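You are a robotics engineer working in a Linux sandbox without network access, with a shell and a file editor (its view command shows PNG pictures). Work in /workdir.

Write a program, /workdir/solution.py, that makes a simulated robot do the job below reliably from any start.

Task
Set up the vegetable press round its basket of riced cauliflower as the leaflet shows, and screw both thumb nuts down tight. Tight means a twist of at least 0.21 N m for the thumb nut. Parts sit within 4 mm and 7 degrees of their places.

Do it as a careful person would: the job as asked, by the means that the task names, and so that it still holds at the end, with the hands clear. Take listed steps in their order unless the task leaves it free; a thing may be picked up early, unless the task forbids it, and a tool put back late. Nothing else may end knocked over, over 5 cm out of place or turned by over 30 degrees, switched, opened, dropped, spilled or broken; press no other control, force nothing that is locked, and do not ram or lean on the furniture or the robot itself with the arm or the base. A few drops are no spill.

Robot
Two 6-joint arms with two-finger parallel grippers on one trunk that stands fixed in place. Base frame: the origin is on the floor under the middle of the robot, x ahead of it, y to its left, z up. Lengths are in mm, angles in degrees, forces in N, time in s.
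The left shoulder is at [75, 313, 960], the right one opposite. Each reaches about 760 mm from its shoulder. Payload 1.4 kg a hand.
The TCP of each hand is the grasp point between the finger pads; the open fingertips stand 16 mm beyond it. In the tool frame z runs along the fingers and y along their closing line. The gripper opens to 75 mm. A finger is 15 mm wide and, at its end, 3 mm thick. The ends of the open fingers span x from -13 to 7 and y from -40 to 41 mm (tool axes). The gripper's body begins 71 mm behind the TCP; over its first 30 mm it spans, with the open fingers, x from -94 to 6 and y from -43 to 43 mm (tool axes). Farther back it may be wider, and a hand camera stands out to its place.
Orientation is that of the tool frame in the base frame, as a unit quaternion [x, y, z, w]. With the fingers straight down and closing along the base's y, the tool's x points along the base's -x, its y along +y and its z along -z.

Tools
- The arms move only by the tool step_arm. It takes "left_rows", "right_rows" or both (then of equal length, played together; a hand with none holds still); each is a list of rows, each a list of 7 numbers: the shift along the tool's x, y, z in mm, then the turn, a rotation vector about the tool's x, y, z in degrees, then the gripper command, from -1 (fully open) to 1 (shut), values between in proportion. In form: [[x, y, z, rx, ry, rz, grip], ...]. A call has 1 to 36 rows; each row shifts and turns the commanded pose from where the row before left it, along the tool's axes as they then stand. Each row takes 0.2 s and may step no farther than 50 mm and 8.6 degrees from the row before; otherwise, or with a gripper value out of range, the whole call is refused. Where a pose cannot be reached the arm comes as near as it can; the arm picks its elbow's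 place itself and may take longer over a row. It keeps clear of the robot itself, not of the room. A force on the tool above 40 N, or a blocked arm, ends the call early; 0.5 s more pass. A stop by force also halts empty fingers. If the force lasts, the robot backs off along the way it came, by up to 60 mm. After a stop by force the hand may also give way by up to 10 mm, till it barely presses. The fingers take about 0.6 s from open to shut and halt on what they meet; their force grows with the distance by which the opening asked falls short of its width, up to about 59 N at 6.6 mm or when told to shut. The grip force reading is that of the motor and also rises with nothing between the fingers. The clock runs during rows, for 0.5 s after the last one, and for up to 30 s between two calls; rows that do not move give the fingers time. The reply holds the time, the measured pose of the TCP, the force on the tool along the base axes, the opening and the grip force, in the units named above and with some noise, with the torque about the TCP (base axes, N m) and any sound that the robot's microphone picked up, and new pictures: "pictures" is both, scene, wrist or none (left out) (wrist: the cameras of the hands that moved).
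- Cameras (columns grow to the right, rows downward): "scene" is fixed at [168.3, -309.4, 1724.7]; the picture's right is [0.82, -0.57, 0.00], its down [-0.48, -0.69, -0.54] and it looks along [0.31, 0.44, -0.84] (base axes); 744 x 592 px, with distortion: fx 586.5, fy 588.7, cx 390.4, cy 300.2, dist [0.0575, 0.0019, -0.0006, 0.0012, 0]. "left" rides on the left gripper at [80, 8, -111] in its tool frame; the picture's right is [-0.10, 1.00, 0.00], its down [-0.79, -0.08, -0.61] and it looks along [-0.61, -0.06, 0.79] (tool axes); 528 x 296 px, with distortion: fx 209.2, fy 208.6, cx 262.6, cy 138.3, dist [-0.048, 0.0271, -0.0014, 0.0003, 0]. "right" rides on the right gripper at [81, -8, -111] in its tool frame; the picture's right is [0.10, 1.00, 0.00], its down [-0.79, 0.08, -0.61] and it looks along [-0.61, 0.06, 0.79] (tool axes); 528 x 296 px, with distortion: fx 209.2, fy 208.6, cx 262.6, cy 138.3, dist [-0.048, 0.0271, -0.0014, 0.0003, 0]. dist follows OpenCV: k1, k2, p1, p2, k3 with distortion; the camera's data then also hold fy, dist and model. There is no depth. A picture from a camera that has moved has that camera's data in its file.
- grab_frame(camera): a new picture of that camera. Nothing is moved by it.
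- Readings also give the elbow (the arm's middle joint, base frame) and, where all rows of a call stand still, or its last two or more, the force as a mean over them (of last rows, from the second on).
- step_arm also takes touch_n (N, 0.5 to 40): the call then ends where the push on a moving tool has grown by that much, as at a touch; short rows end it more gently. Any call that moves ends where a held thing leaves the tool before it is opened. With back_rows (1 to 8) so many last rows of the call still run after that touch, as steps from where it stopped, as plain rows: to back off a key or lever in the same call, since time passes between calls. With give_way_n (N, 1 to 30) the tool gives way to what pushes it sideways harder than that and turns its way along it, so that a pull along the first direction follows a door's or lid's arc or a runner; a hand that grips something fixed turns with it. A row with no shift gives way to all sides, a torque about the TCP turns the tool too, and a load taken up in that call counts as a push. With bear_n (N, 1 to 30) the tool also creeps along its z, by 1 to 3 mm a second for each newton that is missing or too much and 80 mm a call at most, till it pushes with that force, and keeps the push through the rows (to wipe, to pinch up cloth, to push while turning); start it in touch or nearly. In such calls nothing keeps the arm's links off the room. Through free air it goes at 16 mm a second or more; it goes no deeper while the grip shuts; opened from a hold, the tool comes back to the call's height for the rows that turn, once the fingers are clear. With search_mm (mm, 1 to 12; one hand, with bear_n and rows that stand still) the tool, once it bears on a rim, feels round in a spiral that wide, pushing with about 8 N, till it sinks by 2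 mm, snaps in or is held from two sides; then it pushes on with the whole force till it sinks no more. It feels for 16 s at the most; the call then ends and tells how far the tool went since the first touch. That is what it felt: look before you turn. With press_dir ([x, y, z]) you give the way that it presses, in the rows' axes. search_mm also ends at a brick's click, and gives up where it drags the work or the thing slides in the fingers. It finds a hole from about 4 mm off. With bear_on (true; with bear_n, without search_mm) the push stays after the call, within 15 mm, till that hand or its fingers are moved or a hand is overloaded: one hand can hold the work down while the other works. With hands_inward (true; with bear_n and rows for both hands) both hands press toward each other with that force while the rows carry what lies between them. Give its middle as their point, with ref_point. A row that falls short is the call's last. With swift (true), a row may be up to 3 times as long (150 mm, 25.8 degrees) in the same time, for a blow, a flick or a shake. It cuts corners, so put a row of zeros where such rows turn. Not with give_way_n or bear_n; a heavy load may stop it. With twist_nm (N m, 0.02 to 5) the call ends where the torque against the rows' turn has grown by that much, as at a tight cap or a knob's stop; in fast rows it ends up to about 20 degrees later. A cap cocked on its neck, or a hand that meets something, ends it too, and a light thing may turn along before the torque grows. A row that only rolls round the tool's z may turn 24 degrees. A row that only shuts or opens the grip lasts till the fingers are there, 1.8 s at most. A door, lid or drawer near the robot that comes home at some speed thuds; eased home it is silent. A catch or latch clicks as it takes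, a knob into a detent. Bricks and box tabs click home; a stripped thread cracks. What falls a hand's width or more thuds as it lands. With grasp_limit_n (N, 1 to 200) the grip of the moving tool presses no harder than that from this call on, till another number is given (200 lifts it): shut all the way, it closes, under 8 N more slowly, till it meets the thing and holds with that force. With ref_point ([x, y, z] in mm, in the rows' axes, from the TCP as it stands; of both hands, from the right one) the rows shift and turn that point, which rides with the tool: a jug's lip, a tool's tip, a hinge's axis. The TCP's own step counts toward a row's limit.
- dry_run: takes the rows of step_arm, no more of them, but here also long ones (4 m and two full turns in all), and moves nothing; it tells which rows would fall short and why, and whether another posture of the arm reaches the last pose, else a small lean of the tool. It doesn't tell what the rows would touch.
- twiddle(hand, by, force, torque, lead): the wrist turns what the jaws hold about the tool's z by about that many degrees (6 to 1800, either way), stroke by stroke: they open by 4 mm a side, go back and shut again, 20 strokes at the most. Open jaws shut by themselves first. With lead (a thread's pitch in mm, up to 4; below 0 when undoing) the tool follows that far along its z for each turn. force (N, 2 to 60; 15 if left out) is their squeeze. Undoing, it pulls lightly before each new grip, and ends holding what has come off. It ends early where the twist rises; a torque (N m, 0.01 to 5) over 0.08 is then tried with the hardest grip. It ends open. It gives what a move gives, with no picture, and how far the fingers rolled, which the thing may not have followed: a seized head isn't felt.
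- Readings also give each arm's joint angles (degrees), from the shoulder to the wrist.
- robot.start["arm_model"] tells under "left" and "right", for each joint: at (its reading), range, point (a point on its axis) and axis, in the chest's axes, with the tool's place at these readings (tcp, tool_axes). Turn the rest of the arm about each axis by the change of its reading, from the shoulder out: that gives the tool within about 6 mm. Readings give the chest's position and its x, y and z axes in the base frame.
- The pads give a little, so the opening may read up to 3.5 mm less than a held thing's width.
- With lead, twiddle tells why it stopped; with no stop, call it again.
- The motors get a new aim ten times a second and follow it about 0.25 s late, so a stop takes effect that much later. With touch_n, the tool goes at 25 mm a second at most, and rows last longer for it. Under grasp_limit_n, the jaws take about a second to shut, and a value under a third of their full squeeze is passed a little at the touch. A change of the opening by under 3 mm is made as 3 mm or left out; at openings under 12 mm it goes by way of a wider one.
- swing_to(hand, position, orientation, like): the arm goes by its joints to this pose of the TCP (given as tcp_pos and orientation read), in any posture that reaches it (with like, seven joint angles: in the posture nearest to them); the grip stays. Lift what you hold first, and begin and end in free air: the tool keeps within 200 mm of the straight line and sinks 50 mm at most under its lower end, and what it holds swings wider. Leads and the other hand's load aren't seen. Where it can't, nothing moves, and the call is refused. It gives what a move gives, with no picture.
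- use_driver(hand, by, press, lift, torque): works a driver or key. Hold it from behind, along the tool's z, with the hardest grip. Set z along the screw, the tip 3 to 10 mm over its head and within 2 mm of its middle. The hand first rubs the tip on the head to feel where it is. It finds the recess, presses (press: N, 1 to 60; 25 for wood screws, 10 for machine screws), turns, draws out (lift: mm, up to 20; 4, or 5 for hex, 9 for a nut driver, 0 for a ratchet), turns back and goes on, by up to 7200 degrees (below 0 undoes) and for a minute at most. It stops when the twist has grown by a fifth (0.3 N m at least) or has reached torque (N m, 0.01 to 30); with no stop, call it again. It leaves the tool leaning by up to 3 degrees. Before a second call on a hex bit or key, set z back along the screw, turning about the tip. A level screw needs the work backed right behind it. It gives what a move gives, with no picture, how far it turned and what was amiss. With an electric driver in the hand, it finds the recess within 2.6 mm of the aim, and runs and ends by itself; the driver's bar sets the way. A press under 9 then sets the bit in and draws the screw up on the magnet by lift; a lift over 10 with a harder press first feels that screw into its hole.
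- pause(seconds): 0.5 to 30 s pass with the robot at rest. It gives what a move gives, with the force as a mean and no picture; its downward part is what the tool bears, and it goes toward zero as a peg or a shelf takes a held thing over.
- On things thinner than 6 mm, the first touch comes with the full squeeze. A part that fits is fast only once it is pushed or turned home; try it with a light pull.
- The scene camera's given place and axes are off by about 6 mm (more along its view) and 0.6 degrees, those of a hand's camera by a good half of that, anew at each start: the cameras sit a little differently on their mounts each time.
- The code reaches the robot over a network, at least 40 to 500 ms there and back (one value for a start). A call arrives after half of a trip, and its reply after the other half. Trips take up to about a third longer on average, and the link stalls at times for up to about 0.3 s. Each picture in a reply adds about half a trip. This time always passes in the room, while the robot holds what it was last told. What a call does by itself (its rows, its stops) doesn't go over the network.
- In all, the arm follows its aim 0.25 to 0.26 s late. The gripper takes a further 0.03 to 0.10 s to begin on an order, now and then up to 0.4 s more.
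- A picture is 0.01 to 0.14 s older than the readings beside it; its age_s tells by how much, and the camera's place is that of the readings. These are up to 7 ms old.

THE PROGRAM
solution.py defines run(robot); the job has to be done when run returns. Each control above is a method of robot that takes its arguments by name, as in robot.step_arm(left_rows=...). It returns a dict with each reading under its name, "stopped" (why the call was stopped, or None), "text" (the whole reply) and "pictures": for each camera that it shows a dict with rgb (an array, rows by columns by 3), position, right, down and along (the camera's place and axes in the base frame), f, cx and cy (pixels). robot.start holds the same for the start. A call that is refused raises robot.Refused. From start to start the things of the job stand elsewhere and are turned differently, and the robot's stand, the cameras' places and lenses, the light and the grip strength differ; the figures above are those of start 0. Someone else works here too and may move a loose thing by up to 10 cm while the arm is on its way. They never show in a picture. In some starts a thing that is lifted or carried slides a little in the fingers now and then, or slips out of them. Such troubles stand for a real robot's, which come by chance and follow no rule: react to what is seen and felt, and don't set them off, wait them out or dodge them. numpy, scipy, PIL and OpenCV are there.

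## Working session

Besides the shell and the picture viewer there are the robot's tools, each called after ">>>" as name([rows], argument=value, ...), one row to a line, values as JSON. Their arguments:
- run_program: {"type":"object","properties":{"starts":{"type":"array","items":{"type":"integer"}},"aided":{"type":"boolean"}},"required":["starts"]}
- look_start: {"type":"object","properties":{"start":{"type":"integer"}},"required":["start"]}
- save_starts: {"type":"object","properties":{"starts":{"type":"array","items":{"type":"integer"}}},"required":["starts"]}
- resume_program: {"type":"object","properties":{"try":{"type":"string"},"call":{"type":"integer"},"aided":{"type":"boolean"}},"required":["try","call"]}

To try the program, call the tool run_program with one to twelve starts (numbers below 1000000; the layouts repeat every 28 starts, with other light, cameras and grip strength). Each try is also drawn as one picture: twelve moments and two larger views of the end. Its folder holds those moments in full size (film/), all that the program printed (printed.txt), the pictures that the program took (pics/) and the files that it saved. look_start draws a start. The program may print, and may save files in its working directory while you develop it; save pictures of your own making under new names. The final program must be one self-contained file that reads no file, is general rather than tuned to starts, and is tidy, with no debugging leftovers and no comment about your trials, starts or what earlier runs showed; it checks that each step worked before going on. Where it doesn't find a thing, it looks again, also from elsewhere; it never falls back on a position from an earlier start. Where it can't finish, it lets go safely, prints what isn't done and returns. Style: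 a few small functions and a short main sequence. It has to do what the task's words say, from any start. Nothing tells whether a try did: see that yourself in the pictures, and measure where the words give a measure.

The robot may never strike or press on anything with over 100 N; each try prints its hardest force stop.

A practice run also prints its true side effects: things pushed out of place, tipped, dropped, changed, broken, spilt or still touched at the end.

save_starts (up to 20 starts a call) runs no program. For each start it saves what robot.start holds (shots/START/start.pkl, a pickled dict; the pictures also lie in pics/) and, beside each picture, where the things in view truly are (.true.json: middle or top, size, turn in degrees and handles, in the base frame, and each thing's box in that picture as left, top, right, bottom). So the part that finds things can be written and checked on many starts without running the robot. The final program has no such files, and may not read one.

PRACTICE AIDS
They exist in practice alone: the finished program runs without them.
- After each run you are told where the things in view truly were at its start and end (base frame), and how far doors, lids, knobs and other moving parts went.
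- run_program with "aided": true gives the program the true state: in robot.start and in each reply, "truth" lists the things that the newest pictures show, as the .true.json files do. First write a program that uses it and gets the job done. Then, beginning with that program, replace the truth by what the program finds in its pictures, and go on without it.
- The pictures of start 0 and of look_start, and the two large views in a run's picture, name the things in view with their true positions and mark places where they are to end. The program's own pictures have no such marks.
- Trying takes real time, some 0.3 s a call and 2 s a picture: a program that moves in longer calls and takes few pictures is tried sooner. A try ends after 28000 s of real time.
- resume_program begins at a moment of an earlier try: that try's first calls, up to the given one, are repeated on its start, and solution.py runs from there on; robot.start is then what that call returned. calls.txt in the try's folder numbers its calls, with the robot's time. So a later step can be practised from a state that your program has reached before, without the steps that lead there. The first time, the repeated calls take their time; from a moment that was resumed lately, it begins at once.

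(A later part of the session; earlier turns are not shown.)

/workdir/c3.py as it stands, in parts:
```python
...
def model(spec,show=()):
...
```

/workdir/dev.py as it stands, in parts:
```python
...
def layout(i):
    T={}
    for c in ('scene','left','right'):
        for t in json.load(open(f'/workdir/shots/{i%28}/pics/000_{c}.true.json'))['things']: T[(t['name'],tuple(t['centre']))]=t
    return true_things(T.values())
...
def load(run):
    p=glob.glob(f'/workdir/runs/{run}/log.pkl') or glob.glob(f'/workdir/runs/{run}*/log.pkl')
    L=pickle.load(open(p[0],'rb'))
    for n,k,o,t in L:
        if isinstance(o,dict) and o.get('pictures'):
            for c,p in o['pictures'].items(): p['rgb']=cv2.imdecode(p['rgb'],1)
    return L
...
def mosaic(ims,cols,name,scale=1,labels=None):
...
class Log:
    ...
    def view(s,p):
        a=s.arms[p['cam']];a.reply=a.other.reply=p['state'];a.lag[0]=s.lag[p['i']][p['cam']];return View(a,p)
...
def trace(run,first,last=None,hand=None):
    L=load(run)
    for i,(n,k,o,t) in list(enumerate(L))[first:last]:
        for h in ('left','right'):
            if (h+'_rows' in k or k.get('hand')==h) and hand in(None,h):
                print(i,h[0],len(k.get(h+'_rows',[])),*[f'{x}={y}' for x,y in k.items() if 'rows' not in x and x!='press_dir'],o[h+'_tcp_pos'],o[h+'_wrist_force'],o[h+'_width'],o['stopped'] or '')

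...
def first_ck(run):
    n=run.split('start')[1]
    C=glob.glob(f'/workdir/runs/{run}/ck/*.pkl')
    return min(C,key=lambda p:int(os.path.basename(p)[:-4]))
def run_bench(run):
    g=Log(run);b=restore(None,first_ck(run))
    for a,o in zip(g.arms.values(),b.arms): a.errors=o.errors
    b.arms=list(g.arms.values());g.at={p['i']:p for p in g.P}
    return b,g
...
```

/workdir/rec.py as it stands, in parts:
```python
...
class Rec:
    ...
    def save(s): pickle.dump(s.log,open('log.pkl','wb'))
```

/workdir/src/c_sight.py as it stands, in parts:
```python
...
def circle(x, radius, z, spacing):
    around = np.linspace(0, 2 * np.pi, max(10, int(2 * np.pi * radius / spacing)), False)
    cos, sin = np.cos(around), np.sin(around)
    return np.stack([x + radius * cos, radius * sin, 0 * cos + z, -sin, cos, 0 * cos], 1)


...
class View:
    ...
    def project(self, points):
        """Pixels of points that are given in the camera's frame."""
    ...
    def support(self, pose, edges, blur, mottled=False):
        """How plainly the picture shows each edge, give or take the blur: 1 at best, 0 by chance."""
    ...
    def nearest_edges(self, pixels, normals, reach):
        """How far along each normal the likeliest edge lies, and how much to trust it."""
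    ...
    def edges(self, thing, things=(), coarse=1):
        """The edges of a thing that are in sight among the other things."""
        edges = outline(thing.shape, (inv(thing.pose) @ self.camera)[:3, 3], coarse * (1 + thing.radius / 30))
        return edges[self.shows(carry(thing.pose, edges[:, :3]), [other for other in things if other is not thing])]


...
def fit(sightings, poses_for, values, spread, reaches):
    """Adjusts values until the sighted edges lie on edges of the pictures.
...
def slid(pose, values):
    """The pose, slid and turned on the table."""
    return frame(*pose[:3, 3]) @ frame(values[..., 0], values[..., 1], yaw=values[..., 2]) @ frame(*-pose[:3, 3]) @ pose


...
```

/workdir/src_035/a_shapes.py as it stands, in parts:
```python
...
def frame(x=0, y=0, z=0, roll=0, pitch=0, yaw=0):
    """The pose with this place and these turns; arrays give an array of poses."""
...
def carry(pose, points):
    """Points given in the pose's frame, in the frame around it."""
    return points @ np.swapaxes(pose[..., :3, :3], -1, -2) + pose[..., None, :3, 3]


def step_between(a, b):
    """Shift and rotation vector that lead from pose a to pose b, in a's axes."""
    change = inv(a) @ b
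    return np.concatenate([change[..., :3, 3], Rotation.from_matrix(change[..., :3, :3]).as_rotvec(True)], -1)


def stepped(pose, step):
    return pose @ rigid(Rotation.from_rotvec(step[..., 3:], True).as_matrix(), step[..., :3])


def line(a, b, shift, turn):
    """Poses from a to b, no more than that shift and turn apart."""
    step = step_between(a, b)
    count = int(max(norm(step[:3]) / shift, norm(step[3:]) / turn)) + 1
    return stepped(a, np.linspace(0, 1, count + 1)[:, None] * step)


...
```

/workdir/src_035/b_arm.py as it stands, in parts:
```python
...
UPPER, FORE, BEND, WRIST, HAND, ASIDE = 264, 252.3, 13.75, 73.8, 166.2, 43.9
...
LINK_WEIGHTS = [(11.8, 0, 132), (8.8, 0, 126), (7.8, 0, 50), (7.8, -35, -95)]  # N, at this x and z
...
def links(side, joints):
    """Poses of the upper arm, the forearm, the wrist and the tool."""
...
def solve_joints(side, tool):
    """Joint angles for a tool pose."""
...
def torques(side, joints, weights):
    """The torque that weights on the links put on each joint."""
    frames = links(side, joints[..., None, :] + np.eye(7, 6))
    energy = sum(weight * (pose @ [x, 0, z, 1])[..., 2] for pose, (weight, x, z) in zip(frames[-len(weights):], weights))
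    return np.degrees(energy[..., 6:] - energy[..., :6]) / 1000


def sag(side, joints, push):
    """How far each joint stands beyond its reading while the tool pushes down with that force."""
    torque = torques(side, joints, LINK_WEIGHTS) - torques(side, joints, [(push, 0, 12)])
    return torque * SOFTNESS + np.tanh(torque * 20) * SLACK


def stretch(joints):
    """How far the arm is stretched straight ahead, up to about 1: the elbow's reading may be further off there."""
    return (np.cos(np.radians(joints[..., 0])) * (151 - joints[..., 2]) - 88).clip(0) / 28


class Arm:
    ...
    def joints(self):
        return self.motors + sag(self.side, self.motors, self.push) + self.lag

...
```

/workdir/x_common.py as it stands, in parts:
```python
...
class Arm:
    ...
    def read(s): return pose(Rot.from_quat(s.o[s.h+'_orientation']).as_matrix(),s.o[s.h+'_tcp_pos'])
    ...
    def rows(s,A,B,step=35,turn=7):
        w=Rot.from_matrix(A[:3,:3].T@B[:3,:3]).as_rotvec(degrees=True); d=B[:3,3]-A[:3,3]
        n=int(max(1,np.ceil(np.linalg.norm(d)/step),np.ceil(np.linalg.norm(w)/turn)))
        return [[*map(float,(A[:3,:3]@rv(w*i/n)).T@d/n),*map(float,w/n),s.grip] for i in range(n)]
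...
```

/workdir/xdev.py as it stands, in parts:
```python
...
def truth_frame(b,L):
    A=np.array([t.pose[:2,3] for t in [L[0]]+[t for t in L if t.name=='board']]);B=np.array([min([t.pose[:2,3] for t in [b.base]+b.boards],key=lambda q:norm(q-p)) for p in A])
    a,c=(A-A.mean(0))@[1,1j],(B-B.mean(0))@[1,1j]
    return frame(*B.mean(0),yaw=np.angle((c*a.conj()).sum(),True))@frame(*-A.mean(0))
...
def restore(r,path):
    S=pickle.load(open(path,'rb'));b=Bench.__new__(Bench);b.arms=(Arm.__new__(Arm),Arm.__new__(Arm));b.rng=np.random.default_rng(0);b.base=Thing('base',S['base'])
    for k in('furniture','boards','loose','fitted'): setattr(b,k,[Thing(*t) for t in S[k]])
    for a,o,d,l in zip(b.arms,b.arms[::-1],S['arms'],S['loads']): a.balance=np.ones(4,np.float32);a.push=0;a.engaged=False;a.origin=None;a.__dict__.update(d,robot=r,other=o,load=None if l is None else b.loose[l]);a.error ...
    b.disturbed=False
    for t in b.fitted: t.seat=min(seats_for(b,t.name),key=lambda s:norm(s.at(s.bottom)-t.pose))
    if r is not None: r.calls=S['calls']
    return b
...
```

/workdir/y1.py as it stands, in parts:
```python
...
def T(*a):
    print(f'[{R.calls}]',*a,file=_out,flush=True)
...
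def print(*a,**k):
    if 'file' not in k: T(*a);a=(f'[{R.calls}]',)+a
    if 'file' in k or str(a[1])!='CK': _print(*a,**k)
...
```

View /workdir/v/a.png

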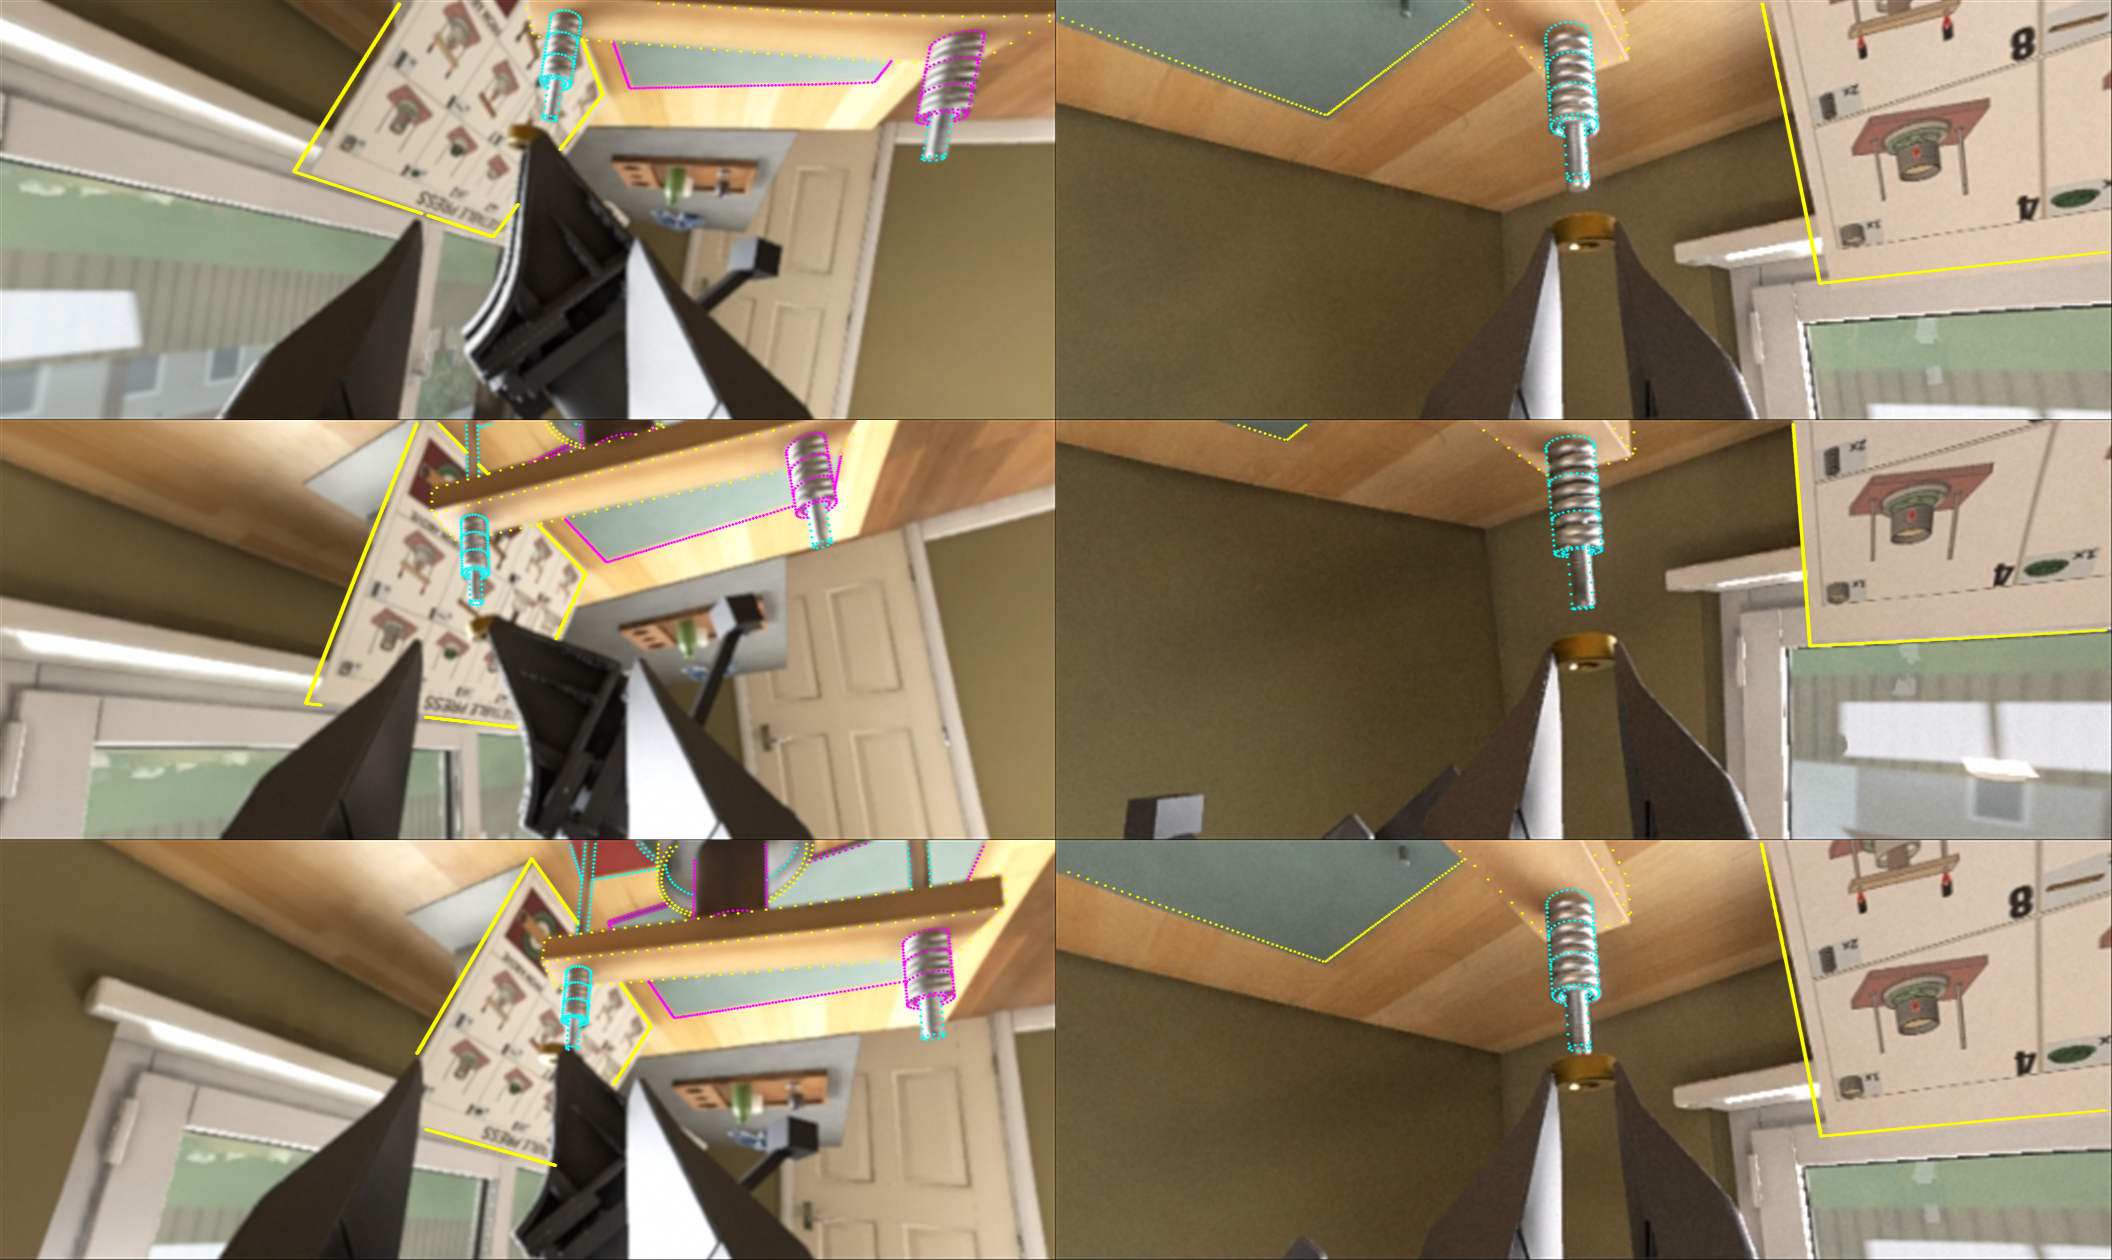

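```bash
cd /workdir; cat > j5.py <<'E'
"""planar residuals (out, up, pitch) of every view of one arm"""
from dev import *
out=[]
for run in sys.argv[2:]:
    b,g=run_bench(run);C=np.cumsum([x[0]!='note' for x in g.L])-1;cks=sorted(int(os.path.basename(p)[:-4]) for p in glob.glob(f'runs/{run}/ck/*'));B={c:restore(None,f'runs/{run}/ck/{c}.pkl') for c in cks}
    for p in g.P:
        if p['cam']!=sys.argv[1]: continue
        v=g.view(p);T=B[max([c for c in cks if c<=C[p['i']]],default=cks[0])].things;cam=v.camera;tool=cam@inv(v.arm.mount)
        F=frame(*tool[:3,3],yaw=-v.arm.side*v.joints[0]);poses=np.array([t.pose for t in T[:3]]);S=[(v,v.edges(t,T)) for t in T[:3]]
        n=sum(len(e) for _,e in S)
        if n<90: continue
        f=lambda e:inv(stepped(F,e)@inv(F)@cam)@poses
        e=fit(S,f,np.zeros(6),np.array([3,1,3,.15,.5,.15]),(5,4,4,3,2,1.5,1.5,1))
        m=sum(v.support(P,E,1).sum() for P,(_,E) in zip(f(e),S) if len(E))/n
        out.append([*v.joints,*tool[:3,3],*e,m,n,C[p['i']]])
out=np.array(out);np.save('/tmp/res.npy',out);out=out[out[:,15]>.3]
for lo,hi in ((30,42),(42,48),(48,54),(54,60),(60,70),(70,80),(80,95),(95,110),(110,130),(130,170)):
    k=out[(out[:,2]>=lo)&(out[:,2]<hi)]
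    if len(k): print(lo,hi,len(k),np.median(k[:,9:15],0),k[:,9:15].std(0))
print(out[out[:,2]<58][np.argsort(out[out[:,2]<58,2])][:,[0,1,2,3,4,6,7,8,9,10,11,13,15,16]].round(1)[::2])
E
python3 j5.py left 036_start325 035_start297
```

```text
30 42 10 [ 3.51 -1.48 -2.78  0.    0.14 -0.11] [1.91 1.25 2.05 0.08 0.46 0.12]
42 48 15 [ 0.56  0.12 -2.88  0.12  0.08 -0.06] [1.71 1.01 1.32 0.11 0.16 0.06]
48 54 11 [ 0.89 -0.06 -1.75  0.13  0.04 -0.09] [0.69 0.92 1.24 0.08 0.14 0.07]
54 60 11 [-0.23  0.04 -0.91  0.07  0.1  -0.09] [1.33 0.72 0.88 0.05 0.16 0.04]
60 70 36 [-1.    0.04  0.21  0.12 -0.13 -0.03] [1.47 1.   0.82 0.08 0.18 0.09]
70 80 31 [-2.7   0.58  1.01  0.1  -0.1   0.04] [1.24 0.88 1.23 0.05 0.2  0.1 ]
80 95 16 [-1.91  0.25  0.68  0.08 -0.12  0.07] [1.44 0.75 0.95 0.06 0.13 0.11]
95 110 24 [-1.84  0.43  0.35  0.07 -0.12  0.08] [1.5  0.77 1.05 0.08 0.13 0.07]
110 130 9 [-3.68  1.02  0.9   0.13 -0.23  0.08] [1.13 0.74 0.85 0.11 0.27 0.11]
130 170 1 [-4.21  0.67  0.3   0.1  -0.24 -0.01] [0. 0. 0. 0. 0. 0.]
[[  40.9   65.7   37.    79.6  123.8  480.3   -8.7  844.9    5.3    0.5   -1.4    0.2    0.6  536. ]
 [  28.4   49.8   38.3   71.7  121.7  551.3   82.3  987.4    1.     0.6    1.3   -0.9    0.5  118. ]
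 [  12.3   46.    40.1   64.2   58.2  578.8  116.9 1030.9    0.2   -0.    -4.6    0.3    0.9  116. ]
 [  24.5   43.3   40.9   68.3   87.6  537.5   83.5 1025.5    1.6   -0.9   -2.5    0.     0.8  176. ]
 [  25.7   50.5   41.2   83.   100.9  531.   141.8  962.6    2.8   -2.1   -3.    -0.3    0.6  654. ]
 [  -3.1   60.3   42.    64.6   76.5  592.8  302.8  872.6   -1.2   -1.5    0.6    0.4    0.6  451. ]
 [  23.    41.2   42.7   63.7   87.6  547.1   86.5 1041.    -0.2   -0.1   -2.     0.1    0.9  103. ]
 [ -10.7   55.2   43.3   77.5   74.   558.   382.5  903.7    0.6   -1.8   -2.9    0.4    0.7  511. ]
 [  -3.7   66.    44.8   51.9   69.3  640.4  308.6  821.5    2.1   -0.    -2.     0.2    0.6  179. ]
 [  25.8   50.1   45.8   80.9   93.5  479.9   46.9  936.6    3.7    0.6   -2.1    0.1    0.7  721. ]
 [  14.3   41.6   46.8   68.7   63.1  545.3  121.6 1017.9    0.8    0.2   -2.9    0.3    0.9  149. ]
 [  18.1   44.2   47.5   52.    76.6  584.1   89.6 1011.4    0.7    0.3   -3.3    0.1    0.9   92. ]
 [  18.4   45.4   47.6   51.    76.8  587.4   85.2 1001.3    1.     0.1   -2.9    0.     0.8   95. ]
 [  18.4   45.3   48.2   50.3   76.8  588.5   85.5  999.9    0.4    0.2   -2.8    0.2    0.8   92. ]
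 [  -6.5   58.9   48.7   75.9   81.   546.3  282.5  863.8    0.7   -1.8   -3.     0.1    0.8  121. ]
 [  18.3   44.7   49.8   49.5   76.8  587.    87.6  996.8   -0.4   -0.1   -1.7    0.2    0.8   92. ]
 [  14.1   42.9   50.9   69.9   58.6  538.3  116.8  987.     0.3    0.9   -2.2    0.3    0.8  152. ]
 [  21.3   40.    52.5   58.5   85.5  541.2   93.7 1001.6    1.1    0.    -2.    -0.1    0.8  147. ]
 [ -18.8   57.5   54.5   64.    75.   552.5  461.   834.1   -2.4   -1.2   -0.7   -0.     0.7  176. ]
 [  16.    49.9   55.2   70.9   86.7  510.9  108.1  901.1    2.4   -0.    -1.4   -0.1    0.6  388. ]
 [  14.3   40.5   57.    80.6   71.9  497.6  167.9  955.9   -0.3   -0.1   -1.6    0.2    0.7  391. ]]
```

```bash
cd /workdir && cat > j6.py <<'E'
"""cache: per (view, slab) measured pose in the camera and its information"""
from dev import *
os.makedirs('lab/info',exist_ok=True)
for run in sys.argv[1:]:
    out=[];b,g=run_bench(run);C=np.cumsum([x[0]!='note' for x in g.L])-1;cks=sorted(int(os.path.basename(p)[:-4]) for p in glob.glob(f'runs/{run}/ck/*'));B={c:restore(None,f'runs/{run}/ck/{c}.pkl') for c in cks}
    for p in g.P:
        v=g.view(p);T=B[max([c for c in cks if c<=C[p['i']]],default=cks[0])].things;cam=v.camera;tool=cam@inv(v.arm.mount)
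        F=frame(*tool[:3,3],yaw=-v.arm.side*v.joints[0]);poses=np.array([t.pose for t in T[:3]]);S=[(v,v.edges(t,T)) for t in T[:3]]
        n=sum(len(e) for _,e in S)
        if n<50: continue
        f=lambda e:inv(stepped(F,e)@inv(F)@cam)@poses
        e=fit(S,f,np.zeros(6),np.array([3,1,3,.15,.5,.15]),(5,4,4,3,2,1.5,1.5,1))
        m=sum(v.support(P,E,1).sum() for P,(_,E) in zip(f(e),S) if len(E))/n
        if m<.3: continue
        for k,(P,(_,E)) in enumerate(zip(f(e),S)):
            if len(E)<8: continue
            px,nr=v.trace(P,E);J=(100*(v.project(carry(stepped(P,np.eye(6)/100),E[:,:3]))-px)*nr).sum(-1).T;ms,tr=v.nearest_edges(px,nr,1.5)
            w=np.sqrt(tr/(1+(ms/.45)**2));R=np.linalg.qr(np.c_[J,ms]*w[:,None])[1][:6]
            out.append((v.arm.side,C[p['i']],v.joints,k,P,R))
    pickle.dump((out,[t.pose for t in b.slabs],[(a.errors,a.read_mount) for a in b.arms],layout(g.n)[0].pose),open(f'lab/info/{run}.pkl','wb'));print(run,len(out),*[a.errors[[3,4,18]] for a in b.arms])
E
(python3 j6.py 036_start325 036_start289 036_start322 036_start304 036_start307 036_start319 036_start313 035_start282 035_start284 035_start291 034_start281 034_start283 034_start285 > /tmp/a.txt & python3 j6.py 035_start297 033_start241 035_start295 035_start301 035_start305 035_start306 035_start318 034_start286 034_start288 034_start290 034_start298 036_start296 033_start224 > /tmp/b.txt; wait); cat /tmp/a.txt /tmp/b.txt
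```

```text
036_start325 335 [-4.55 -2.71 -0.81] [ 2.13 -0.16  0.03]
036_start289 334 [-1.31 -3.47  0.2 ] [2.64 0.08 0.98]
036_start322 749 [0.13 2.32 0.11] [ 2.59 -2.55  0.17]
036_start304 366 [-1.47 -0.49 -0.15] [ 0.96 -0.57 -0.  ]
036_start307 337 [-1.64 -0.69 -0.05] [3.15 0.04 1.49]
036_start319 344 [-2.46 -4.48  0.  ] [-0.63 -0.15  0.04]
036_start313 348 [ 2.37 -1.23 -0.18] [-1.34  1.24  0.09]
035_start282 335 [-2.27 -0.31 -0.08] [-1.73 -0.19 -0.17]
035_start284 331 [ 1.48 -3.43 -0.15] [-0.97 -0.78  0.11]
035_start291 332 [-2.55 -4.54 -0.13] [-0.36 -0.12 -0.32]
034_start281 333 [1.84 1.59 0.07] [ 1.61 -2.11 -0.02]
034_start283 333 [-2.12  1.16  0.1 ] [ 1.02 -0.88 -0.07]
034_start285 351 [ 2.   -1.29 -0.09] [-1.17  1.14  0.05]
035_start297 403 [-4.67 -2.8  -0.84] [ 2.27 -0.15  0.16]
033_start241 1817 [-5.14 -2.69 -0.45] [ 2.13 -0.15  0.34]
035_start295 352 [3.4  0.75 0.09] [ 0.64  2.1  -0.04]
035_start301 327 [2.3  0.07 0.04] [-1.44 -1.65  0.03]
035_start305 325 [4.45 0.22 0.25] [ 1.8  -0.74 -0.28]
035_start306 324 [-2.26 -0.19 -0.01] [-0.32 -0.17 -0.04]
035_start318 350 [-2.36  1.31  0.23] [ 0.64 -0.2  -0.32]
034_start286 349 [-0.36  0.26 -0.23] [-3.96 -1.2  -0.16]
034_start288 336 [-4.22  1.34 -0.71] [ 1.35 -1.09  0.23]
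034_start290 704 [-2.42  1.33  0.12] [ 0.58 -0.25 -0.15]
034_start298 340 [ 3.32 -0.51  1.57] [-0.27 -0.61 -0.38]
036_start296 206 [-3.73 -1.23 -0.27] [-1.42 -1.53  0.35]
033_start224 331 [ 0.33 -2.17  0.21] [-0.75  1.59  0.04]
```

```bash
cd /workdir && cat > j7.py <<'E'
from dev import *
from scipy.optimize import least_squares
def fk(side,q,L):
    swing, shoulder, elbow, bend, tip, roll = q.T
    u=frame(60, side * 300, 960, yaw=-side * swing) @ frame(20+L[0], pitch=shoulder)@frame(z=UPPER+L[1], pitch=elbow - BEND)@ frame(z=FORE+L[2], pitch=bend + BEND)
    return u@frame(z=WRIST+L[3], roll=side * (90 - tip)) @ frame(yaw=-side * roll)@ frame(ASIDE, 0, HAND)
class Fitter:
    def __init__(s,run,side):
        out,s.slabs,A,s.true=pickle.load(open(f'lab/info/{run}.pkl','rb'));out=[o for o in out if o[0]==side];s.e0,s.mount=A[side<0];s.side=side
        s.call,s.q,s.k,s.P,s.R=(np.array([o[i] for o in out]) for i in range(1,6));s.tq=torques(side,s.q,LINK_WEIGHTS)
        s.read=links(side,s.q-sag(side,s.q,0))[-1]
    def tool(s,x,model):
        root=frame(60,s.side*300,960);dq,L,post=model(s,x[27:]);T=stepped(root,x[6:12])@inv(root)@fk(s.side,s.q+x[:6]+dq,L+np.zeros(4))
        return post(T) if post else T
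    def res(s,x,model):
        cam=s.tool(x,model)@stepped(s.mount,x[12:18]);S=np.array([slid(p,v) for p,v in zip(s.slabs,x[18:27].reshape(3,3))])
        r=(s.R[:,:,:6]@step_between(s.P,inv(cam)@S[s.k])[...,None])[...,0]-s.R[:,:,6];n=norm(r,axis=1,keepdims=True)
        return r*np.sqrt(np.log1p((n/4)**2))*4/n
    def fit(s,model,spread,x0=None):
        sp=np.r_[3,3,3,5,5,5,20,20,20,2,2,.01,.3,.3,.3,.1,.1,.1,.01,.01,.01,9,9,9,9,9,9,spread];mid=np.r_[np.zeros(12),s.e0[12:18],np.zeros(9+len(spread))]
        r=least_squares(lambda x:np.r_[s.res(x,model).ravel(),(x-mid)/sp],np.r_[s.e0[:18],np.zeros(9),np.zeros(len(spread)) if x0 is None else x0],x_scale=sp.clip(.3,3),max_nfev=25);return r.x,(s.res(r.x,model)**2).sum()/len(s.q)
E3=np.eye(6)[1:4]
M={'plain':(lambda s,p:(0,0,None),[]),
'stretch':(lambda s,p:(np.outer(stretch(s.q),p[0]*E3[1]),0,None),[4]),
'stretch3':(lambda s,p:(np.outer(stretch(s.q),p@E3),0,None),[9]*3),
'len':(lambda s,p:(0,p,None),[9]*4),
'gain':(lambda s,p:((s.q-s.q.mean(0))/60*p,0,None),[3]*6),
'quad':(lambda s,p:((s.q-s.q.mean(0))/60*(p[:3]@E3)+((s.q-s.q.mean(0))/60)**2*(p[3:]@E3),0,None),[3]*6),
'sag':(lambda s,p:(s.tq*(p@E3),0,None),[1]*3)}
if __name__=='__main__':
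  for a in sys.argv[1:]:
    run,side=a.split(':');F=Fitter(run,int(side));print(a,len(F.q))
    for n,m in M.items():
        x,c=F.fit(*m);print(f' {n:9}{c:6.2f}',x[:11].round(1),x[27:].round(2))
E
(python3 j7.py 036_start325:1 036_start307:-1 > /tmp/a.txt & python3 j7.py 034_start298:1 036_start304:1  > /tmp/b.txt; wait); cat /tmp/a.txt /tmp/b.txt
```

```text
036_start325:1 191
 plain     19.67 [ -0.1  -0.9   0.6  -5.6  -2.7  -1.5 -13.1  -0.1   0.9   0.   -0.8] []
 stretch   19.64 [ -0.1  -0.9   0.5  -5.5  -2.6  -1.5 -13.2  -0.1   0.7   0.   -0.8] [-0.1]
 stretch3  19.18 [ -0.   -0.8   0.3  -5.4  -2.6  -1.4 -13.2   0.9  -0.2   0.   -0.8] [ 2.41 -4.05  1.87]
 len       18.40 [-0.  -1.   0.5 -5.7 -2.7 -1.3 -9.4 -0.   1.   0.1 -0.5] [-4.18  1.54 -0.61  1.03]
 gain      18.38 [ -0.1  -1.2   0.7  -5.6  -2.8  -1.3 -12.4   0.4  -0.2   0.1  -0.6] [-0.36  0.17  0.06  0.17 -0.07 -0.01]
 quad      18.48 [ -0.1  -1.7   1.4  -5.7  -2.7  -1.4 -10.1  -0.3  -1.9   0.1  -0.6] [ 0.36  0.15  0.22 -0.28 -0.08 -0.09]
 sag       18.76 [-0.1 -2.5  1.4 -5.5 -2.7 -1.4 -9.8 -0.3 -2.8  0.1 -0.6] [ 0.06 -0.01 -0.16]
036_start307:-1 162
 plain     11.37 [-0.3 -0.3  0.5  3.2  0.   3.3  8.4 -1.  -4.   0.2 -1.3] []
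 stretch   10.64 [-0.3 -0.3  0.5  3.2  0.   3.3  8.3 -1.  -4.   0.2 -1.3] [1.26]
 stretch3  10.51 [-0.3 -0.4  0.5  3.2  0.   3.3  8.4 -0.9 -4.   0.2 -1.3] [-1.92  4.56 -2.04]
 len       11.22 [-0.3 -0.3  0.4  3.2  0.   3.3  8.1 -1.1 -4.   0.2 -1.3] [-0.53  0.61  0.32  0.37]
 gain      11.19 [-0.3 -0.1  0.3  3.3  0.   3.3  8.1 -1.2 -3.7  0.2 -1.3] [ 0.    0.02  0.09  0.06 -0.02  0.04]
 quad      11.14 [-0.3 -0.2  0.3  3.3  0.   3.3  8.1 -1.2 -3.9  0.2 -1.3] [ 0.05  0.11  0.05  0.01 -0.02 -0.11]
 sag       11.28 [-0.2 -0.1  0.3  3.2  0.   3.3  8.2 -1.2 -3.8  0.2 -1.3] [-0.01  0.02 -0.06]
034_start298:1 198
 plain     16.34 [-0.3  0.1  0.5  3.1 -0.4  0.3  8.   0.6 -2.7 -0.  -1.5] []
 stretch   15.00 [-0.3 -0.   0.6  3.1 -0.5  0.3  8.2  0.6 -2.7 -0.  -1.4] [1.51]
 stretch3  14.93 [-0.3 -0.   0.6  3.1 -0.5  0.3  8.3  0.8 -2.7 -0.  -1.4] [-0.96  2.89 -0.77]
 len       15.92 [-0.3  0.   0.6  3.2 -0.5  0.3  7.9  0.8 -1.4 -0.  -1.5] [-0.51 -0.48  0.94  1.14]
 gain      16.08 [-0.3  0.2  0.3  3.2 -0.5  0.3  7.8  0.9 -2.8 -0.  -1.5] [0.   0.07 0.14 0.09 0.03 0.  ]
 quad      15.89 [-0.3  0.2  0.3  3.3 -0.5  0.3  7.8  1.1 -2.7  0.  -1.5] [ 0.11  0.14  0.06  0.14  0.11 -0.22]
 sag       15.99 [-0.3  0.3  0.5  3.2 -0.5  0.3  7.7  0.9 -2.9 -0.  -1.5] [-0.01 -0.04 -0.07]
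036_start304:1 245
 plain     11.78 [-0.1 -0.1  0.1 -1.7 -0.4  5.  -5.4  1.   0.8  0.  -1.1] []
 stretch   11.74 [-0.1 -0.1  0.1 -1.7 -0.4  5.  -5.5  1.   0.9  0.  -1.1] [-0.16]
 stretch3  11.63 [-0.1 -0.   0.1 -1.7 -0.4  5.  -5.5  1.   0.8  0.  -1.2] [ 0.65 -1.74  1.16]
 len       11.48 [-0.1 -0.2  0.2 -1.7 -0.4  5.  -5.8  1.   1.4  0.  -1.2] [ 0.03 -0.08  0.83  0.54]
 gain      11.51 [-0.1  0.1 -0.1 -1.7 -0.4  5.  -6.1  1.1  1.4  0.  -1.2] [-0.02 -0.04  0.1   0.06 -0.03 -0.02]
 quad      11.27 [-0.1  0.1 -0.  -1.7 -0.4  5.  -5.9  1.1  1.4  0.  -1.2] [-0.04  0.11  0.05 -0.12  0.11 -0.27]
 sag       11.56 [-0.1  0.2  0.1 -1.7 -0.4  5.  -5.8  1.1  0.9  0.  -1.2] [-0.02 -0.02 -0.06]
```

```bash
cd /workdir && cat > j8.py <<'E'
from j7 import *
ims=[]
def scatter(x,y,lab,xr,yr=(-8,8),c=None):
    im=np.full((200,260,3),255,np.uint8);cv2.line(im,(0,int(200*yr[1]/(yr[1]-yr[0]))),(260,int(200*yr[1]/(yr[1]-yr[0]))),(200,200,200))
    for yy,col in zip(y,[(255,0,0),(0,160,0),(0,0,255)]):
        for a,b in zip(x,yy): cv2.circle(im,(int((a-xr[0])/(xr[1]-xr[0])*260),int((yr[1]-b)/(yr[1]-yr[0])*200)),1,col,-1)
    cv2.putText(im,lab+f' {xr}',(3,12),0,.4,(0,0,0));im[-1]=im[:,-1]=0;ims.append(im)
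for a in sys.argv[1:]:
    run,side=a.split(':');F=Fitter(run,int(side));x,c=F.fit(*M['plain']);T=F.tool(x,M['plain'][0]);S=np.array([slid(p,v) for p,v in zip(F.slabs,x[18:27].reshape(3,3))]);mount=stepped(F.mount,x[12:18])
    b=restore(None,first_ck(run));W=inv(truth_frame(b,layout(int(run.split('start')[1]))));rows=[]
    for c in np.unique(F.call):
        i=np.where(F.call==c)[0];G=frame(*T[i[0],:3,3],yaw=-F.side*F.q[i[0],0]);sp=np.array([5,5,5,1,1,1])
        f=lambda e:np.r_[((F.R[i,:,:6]@step_between(F.P[i],inv(stepped(G,e)@inv(G)@T[i]@mount)@S[F.k[i]])[...,None])[...,0]-F.R[i,:,6]).ravel(),e/sp]
        r=least_squares(f,np.zeros(6));sd=np.sqrt(np.diag(inv(r.jac.T@r.jac)))
        if sd[:3].max()<1.2: rows.append([*r.x,*F.q[i[0]],*(W@T[i[0]]-F.read[i[0]])[:3,3],*(W@stepped(G,r.x)-F.read[i[0]])[:3,3],c,*T[i[0],:3,3]])
    R=np.array(rows);Y=[R[:,0],R[:,4]*5,R[:,2]];print(a,len(R),x[:11],R[:,15:18].mean(0),R[:,15:18].std(0))
    scatter(norm(R[:,12:15],axis=1),Y,'|d|',(0,20));scatter(R[:,8],Y,'elbow',(30,150));scatter(R[:,9],Y,'bend',(-90,90));scatter(R[:,7:10].sum(1),Y,'pitch',(90,230));scatter(R[:,18],Y,'call',(0,int(R[:,18].max())));scatter(R[:,19],Y,'x',(100,700))
mosaic(ims,6,'a')
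E
python3 j8.py 036_start325:1 033_start241:1 036_start307:-1 034_start298:1 034_start288:1
```

```text
036_start325:1 53 [ -0.15  -0.89   0.55  -5.59  -2.65  -1.46 -13.11  -0.05   0.94   0.02  -0.77] [-1.   -5.28  6.33] [4.01 5.96 3.56]
033_start241:1 316 [  0.33  -1.01   1.57  -6.55  -2.65  -0.59 -10.22   3.21   4.51   0.08  -0.68] [ 0.62 -4.75  4.95] [4.59 5.2  4.05]
036_start307:-1 46 [-0.26 -0.33  0.46  3.22  0.05  3.25  8.37 -0.95 -4.01  0.16 -1.27] [-1.39 -9.35 -5.05] [2.28 3.6  2.34]
034_start298:1 67 [-0.3   0.07  0.52  3.12 -0.43  0.29  8.03  0.62 -2.65 -0.05 -1.47] [-0.37  3.83 -3.87] [2.56 5.47 3.06]
034_start288:1 69 [  0.44  -0.32   0.34  -4.36   1.4   -2.87 -12.14  -1.31   2.07  -0.2   -0.96] [-2.19 -4.78  4.14] [2.34 5.01 3.35]
```

View /workdir/v/a.png

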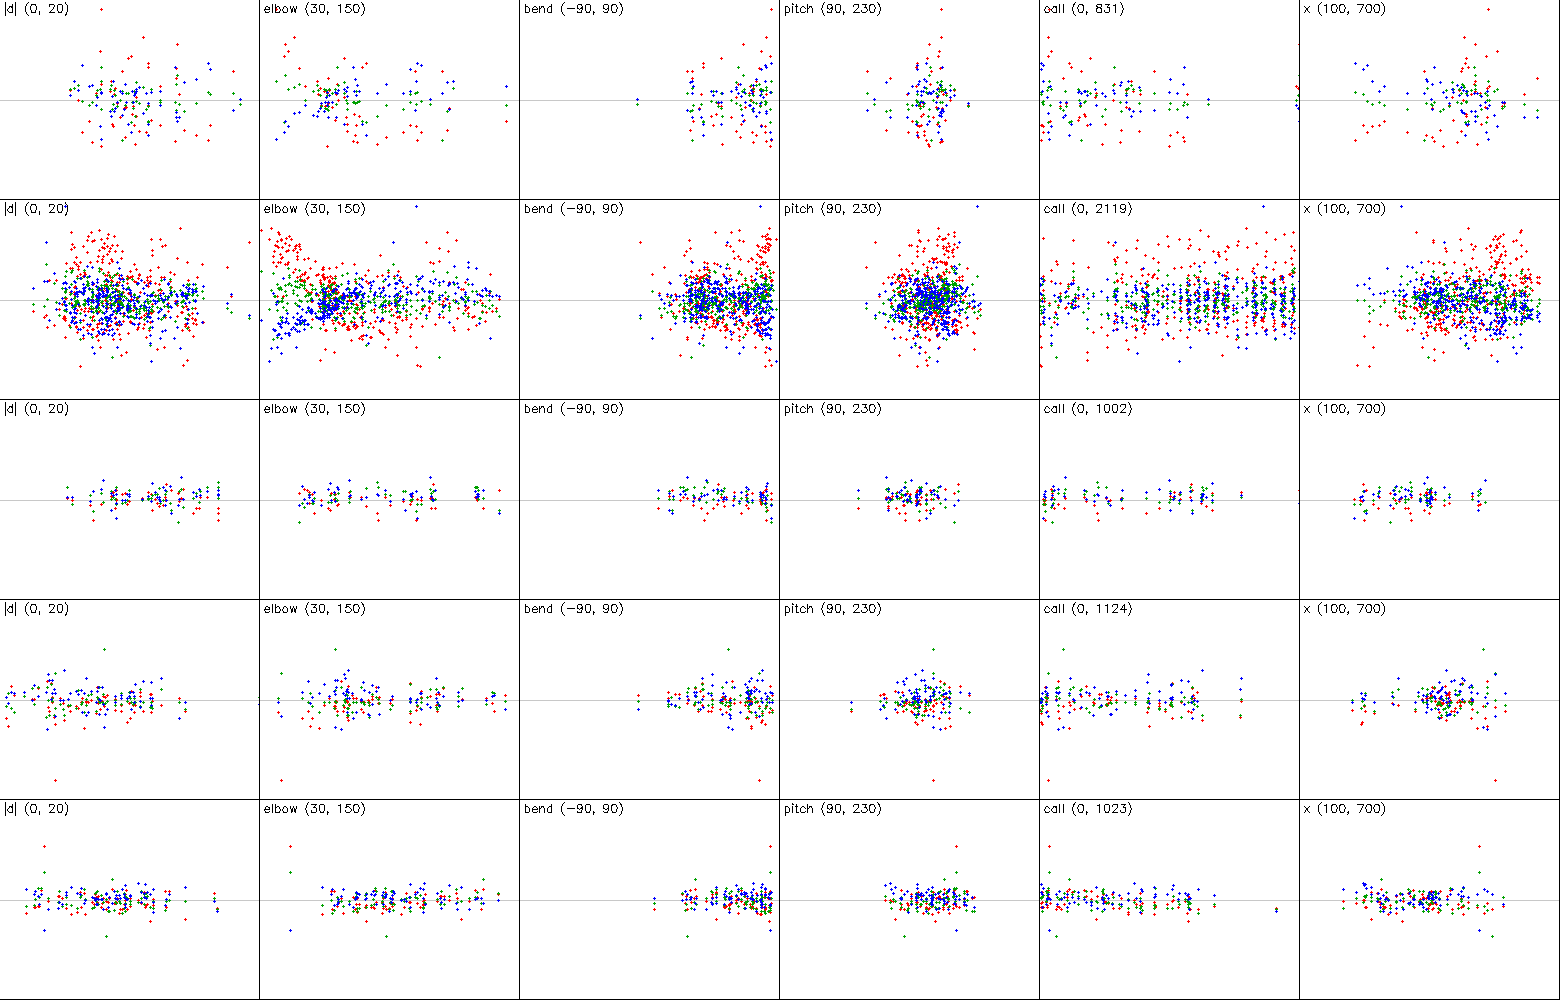

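```bash
cd /workdir && cat > j9.py <<'E'
from j7 import *
class F2(Fitter):
    def tool(s,x,model):
        root=frame(60,s.side*300,960);W=stepped(root,x[6:12])@inv(root);q=s.q+x[:6];T=links(s.side,q)[-1]
        return links(s.side,q+model(s,q,T,W,x[27:],x))[-1]
def exact(s,q,T,W): return solve_joints(s.side,W@T)-q
def jac(s,q,T): return np.stack([step_between(T,links(s.side,q+e*.01)[-1])*100 for e in np.eye(6)],-1)*np.r_[1e-3,1e-3,1e-3,[np.pi/180]*3][:,None]*180/np.pi
def damped(s,q,T,W,lam,w=1):
    k=np.r_[1,1,1,w,w,w];J=jac(s,q,T)*k[:,None];e=step_between(T,W@T)*np.r_[1e-3,1e-3,1e-3,[np.pi/180]*3]*k;Jt=np.swapaxes(J,1,2)
    return np.degrees(Jt@np.linalg.solve(J@Jt+lam**2*np.eye(6),e[...,None]))[...,0]
def scale(d,c,o=np.inf): return d*np.minimum(1,c/norm(d,o,axis=1))[:,None]
M2={'exact':(lambda s,q,T,W,p,x:exact(s,q,T,W),[],None),
'lin':(lambda s,q,T,W,p,x:damped(s,q,T,W,1e-5),[],None),
'damp':(lambda s,q,T,W,p,x:damped(s,q,T,W,p[0]/100),[9],[1.]),
'ex-scale':(lambda s,q,T,W,p,x:scale(exact(s,q,T,W),p[0]),[19],[5.]),
'lin-scale':(lambda s,q,T,W,p,x:scale(damped(s,q,T,W,1e-5),p[0]),[19],[5.]),
'ex-clip':(lambda s,q,T,W,p,x:exact(s,q,T,W).clip(-p[0],p[0]),[19],[8.]),
'damp-scale':(lambda s,q,T,W,p,x:scale(damped(s,q,T,W,p[1]/100),p[0]),[19,9],[5.,1.]),
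'damp-clip':(lambda s,q,T,W,p,x:damped(s,q,T,W,p[1]/100).clip(-p[0],p[0]),[19,9],[6.,1.]),
}
if __name__=='__main__':
  for a in sys.argv[2:]:
    run,side=a.split(':');F=F2(run,int(side));print(a,len(F.q))
    for n,m in M2.items():
        if sys.argv[1]!='all' and n not in sys.argv[1].split(','): continue
        x,c=F.fit(*m);print(f' {n:10}{c:6.2f}',x[:11].round(1),x[27:].round(2),flush=True)
E
(python3 j9.py all 036_start325:1 034_start298:1 034_start288:1 > /tmp/a.txt & python3 j9.py all 033_start241:1  > /tmp/b.txt; wait); cat /tmp/a.txt /tmp/b.txt
```

```text
036_start325:1 191
 exact      19.67 [ -0.1  -0.9   0.6  -5.6  -2.7  -1.5 -13.1  -0.1   0.9   0.   -0.8] []
 lin        20.15 [ -0.1  -1.1   0.8  -5.7  -2.7  -1.4 -11.9  -0.1   2.    0.1  -0.6] []
 damp       19.67 [ -0.1  -0.8   0.4  -5.5  -2.7  -1.4 -13.8   0.4   1.1   0.   -0.8] [2.74]
 ex-scale   15.82 [  0.3  -0.8   0.1  -5.3  -2.7  -1.3 -14.7   4.3   1.7   0.1  -0.7] [5.4]
 lin-scale  15.39 [  0.3  -0.8  -0.1  -5.2  -2.7  -1.3 -14.6   4.3   1.5   0.1  -0.6] [5.67]
 ex-clip    19.71 [ -0.1  -0.9   0.5  -5.5  -2.6  -1.5 -12.9   0.5   0.7   0.   -0.8] [7.81]
 damp-scale 15.39 [  0.3  -0.8  -0.1  -5.1  -2.7  -1.3 -14.6   4.3   1.5   0.1  -0.6] [ 5.68 -0.02]
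 damp-clip  19.69 [ -0.   -0.7   0.3  -5.5  -2.7  -1.4 -13.6   0.9   0.8   0.   -0.8] [7.44 2.78]
034_start298:1 198
 exact      16.34 [-0.3  0.1  0.5  3.1 -0.4  0.3  8.   0.6 -2.7 -0.  -1.5] []
 lin        16.15 [-0.3  0.   0.5  3.1 -0.4  0.3  8.3  0.7 -2.8 -0.  -1.4] []
 damp       15.80 [-0.3 -0.1  0.6  3.1 -0.5  0.3  8.8  0.7 -3.2 -0.  -1.4] [3.95]
 ex-scale   15.19 [-0.3 -0.1  0.6  3.1 -0.5  0.3  8.6  0.4 -2.9  0.  -1.4] [4.27]
 lin-scale  15.20 [-0.3 -0.1  0.6  3.1 -0.5  0.3  8.6  0.4 -3.1  0.  -1.4] [4.13]
 ex-clip    15.91 [-0.3  0.1  0.5  3.1 -0.5  0.3  7.8  0.5 -3.5 -0.  -1.6] [4.23]
 damp-scale 15.05 [-0.3 -0.1  0.6  3.1 -0.5  0.3  8.8  0.8 -3.1  0.  -1.4] [ 4.23 -0.45]
 damp-clip  14.65 [-0.3 -0.1  0.6  3.1 -0.5  0.3  8.7  0.8 -3.2 -0.  -1.4] [4.15 2.77]
034_start288:1 211
 exact      10.68 [  0.4  -0.3   0.3  -4.4   1.4  -2.9 -12.1  -1.3   2.1  -0.2  -1. ] []
 lin        10.53 [  0.4  -0.4   0.4  -4.4   1.4  -2.9 -12.   -1.7   2.2  -0.1  -0.9] []
 damp       10.53 [  0.4  -0.4   0.4  -4.4   1.4  -2.9 -12.1  -1.7   2.2  -0.1  -0.9] [0.84]
 ex-scale    9.66 [  0.4  -0.3   0.3  -4.3   1.4  -2.9 -12.2  -1.4   2.   -0.2  -1. ] [5.61]
 lin-scale   9.42 [  0.4  -0.4   0.4  -4.3   1.4  -2.9 -12.   -1.8   2.1  -0.1  -0.9] [5.99]
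 ex-clip    10.71 [  0.4  -0.3   0.3  -4.3   1.4  -2.9 -12.2  -1.4   2.   -0.2  -1. ] [7.7]
 damp-scale  9.42 [  0.4  -0.4   0.4  -4.3   1.4  -2.9 -12.   -1.8   2.1  -0.1  -0.9] [ 5.99 -0.  ]
 damp-clip  10.49 [  0.4  -0.4   0.4  -4.4   1.4  -2.9 -12.1  -1.9   2.2  -0.1  -0.9] [8.68 0.55]
033_start241:1 1088
 exact      25.04 [  0.3  -1.    1.6  -6.6  -2.6  -0.6 -10.2   3.2   4.5   0.1  -0.7] []
 lin        25.69 [ 0.5 -1.2  1.8 -6.7 -2.7 -0.5 -8.6  4.1  5.8  0.1 -0.5] []
 damp       24.24 [  0.3  -0.4   0.8  -6.1  -2.6  -0.7 -13.3   3.5   4.4   0.   -0.9] [4.28]
 ex-scale   18.33 [  0.6  -1.2   0.6  -5.6  -2.7  -0.7 -12.5   3.8   2.8   0.2  -0.4] [4.29]
 lin-scale  17.67 [  0.6  -1.2   0.5  -5.6  -2.7  -0.7 -12.6   3.7   3.    0.2  -0.4] [4.49]
 ex-clip    25.16 [  0.3  -1.    1.5  -6.5  -2.6  -0.6 -10.6   2.6   4.    0.1  -0.7] [7.98]
 damp-scale 17.68 [  0.6  -1.2   0.5  -5.6  -2.7  -0.7 -12.6   3.7   3.    0.2  -0.4] [ 4.49 -0.01]
 damp-clip  24.24 [  0.3  -0.4   0.8  -6.1  -2.6  -0.7 -13.3   3.4   4.4   0.   -0.9] [6.72 4.3 ]
```

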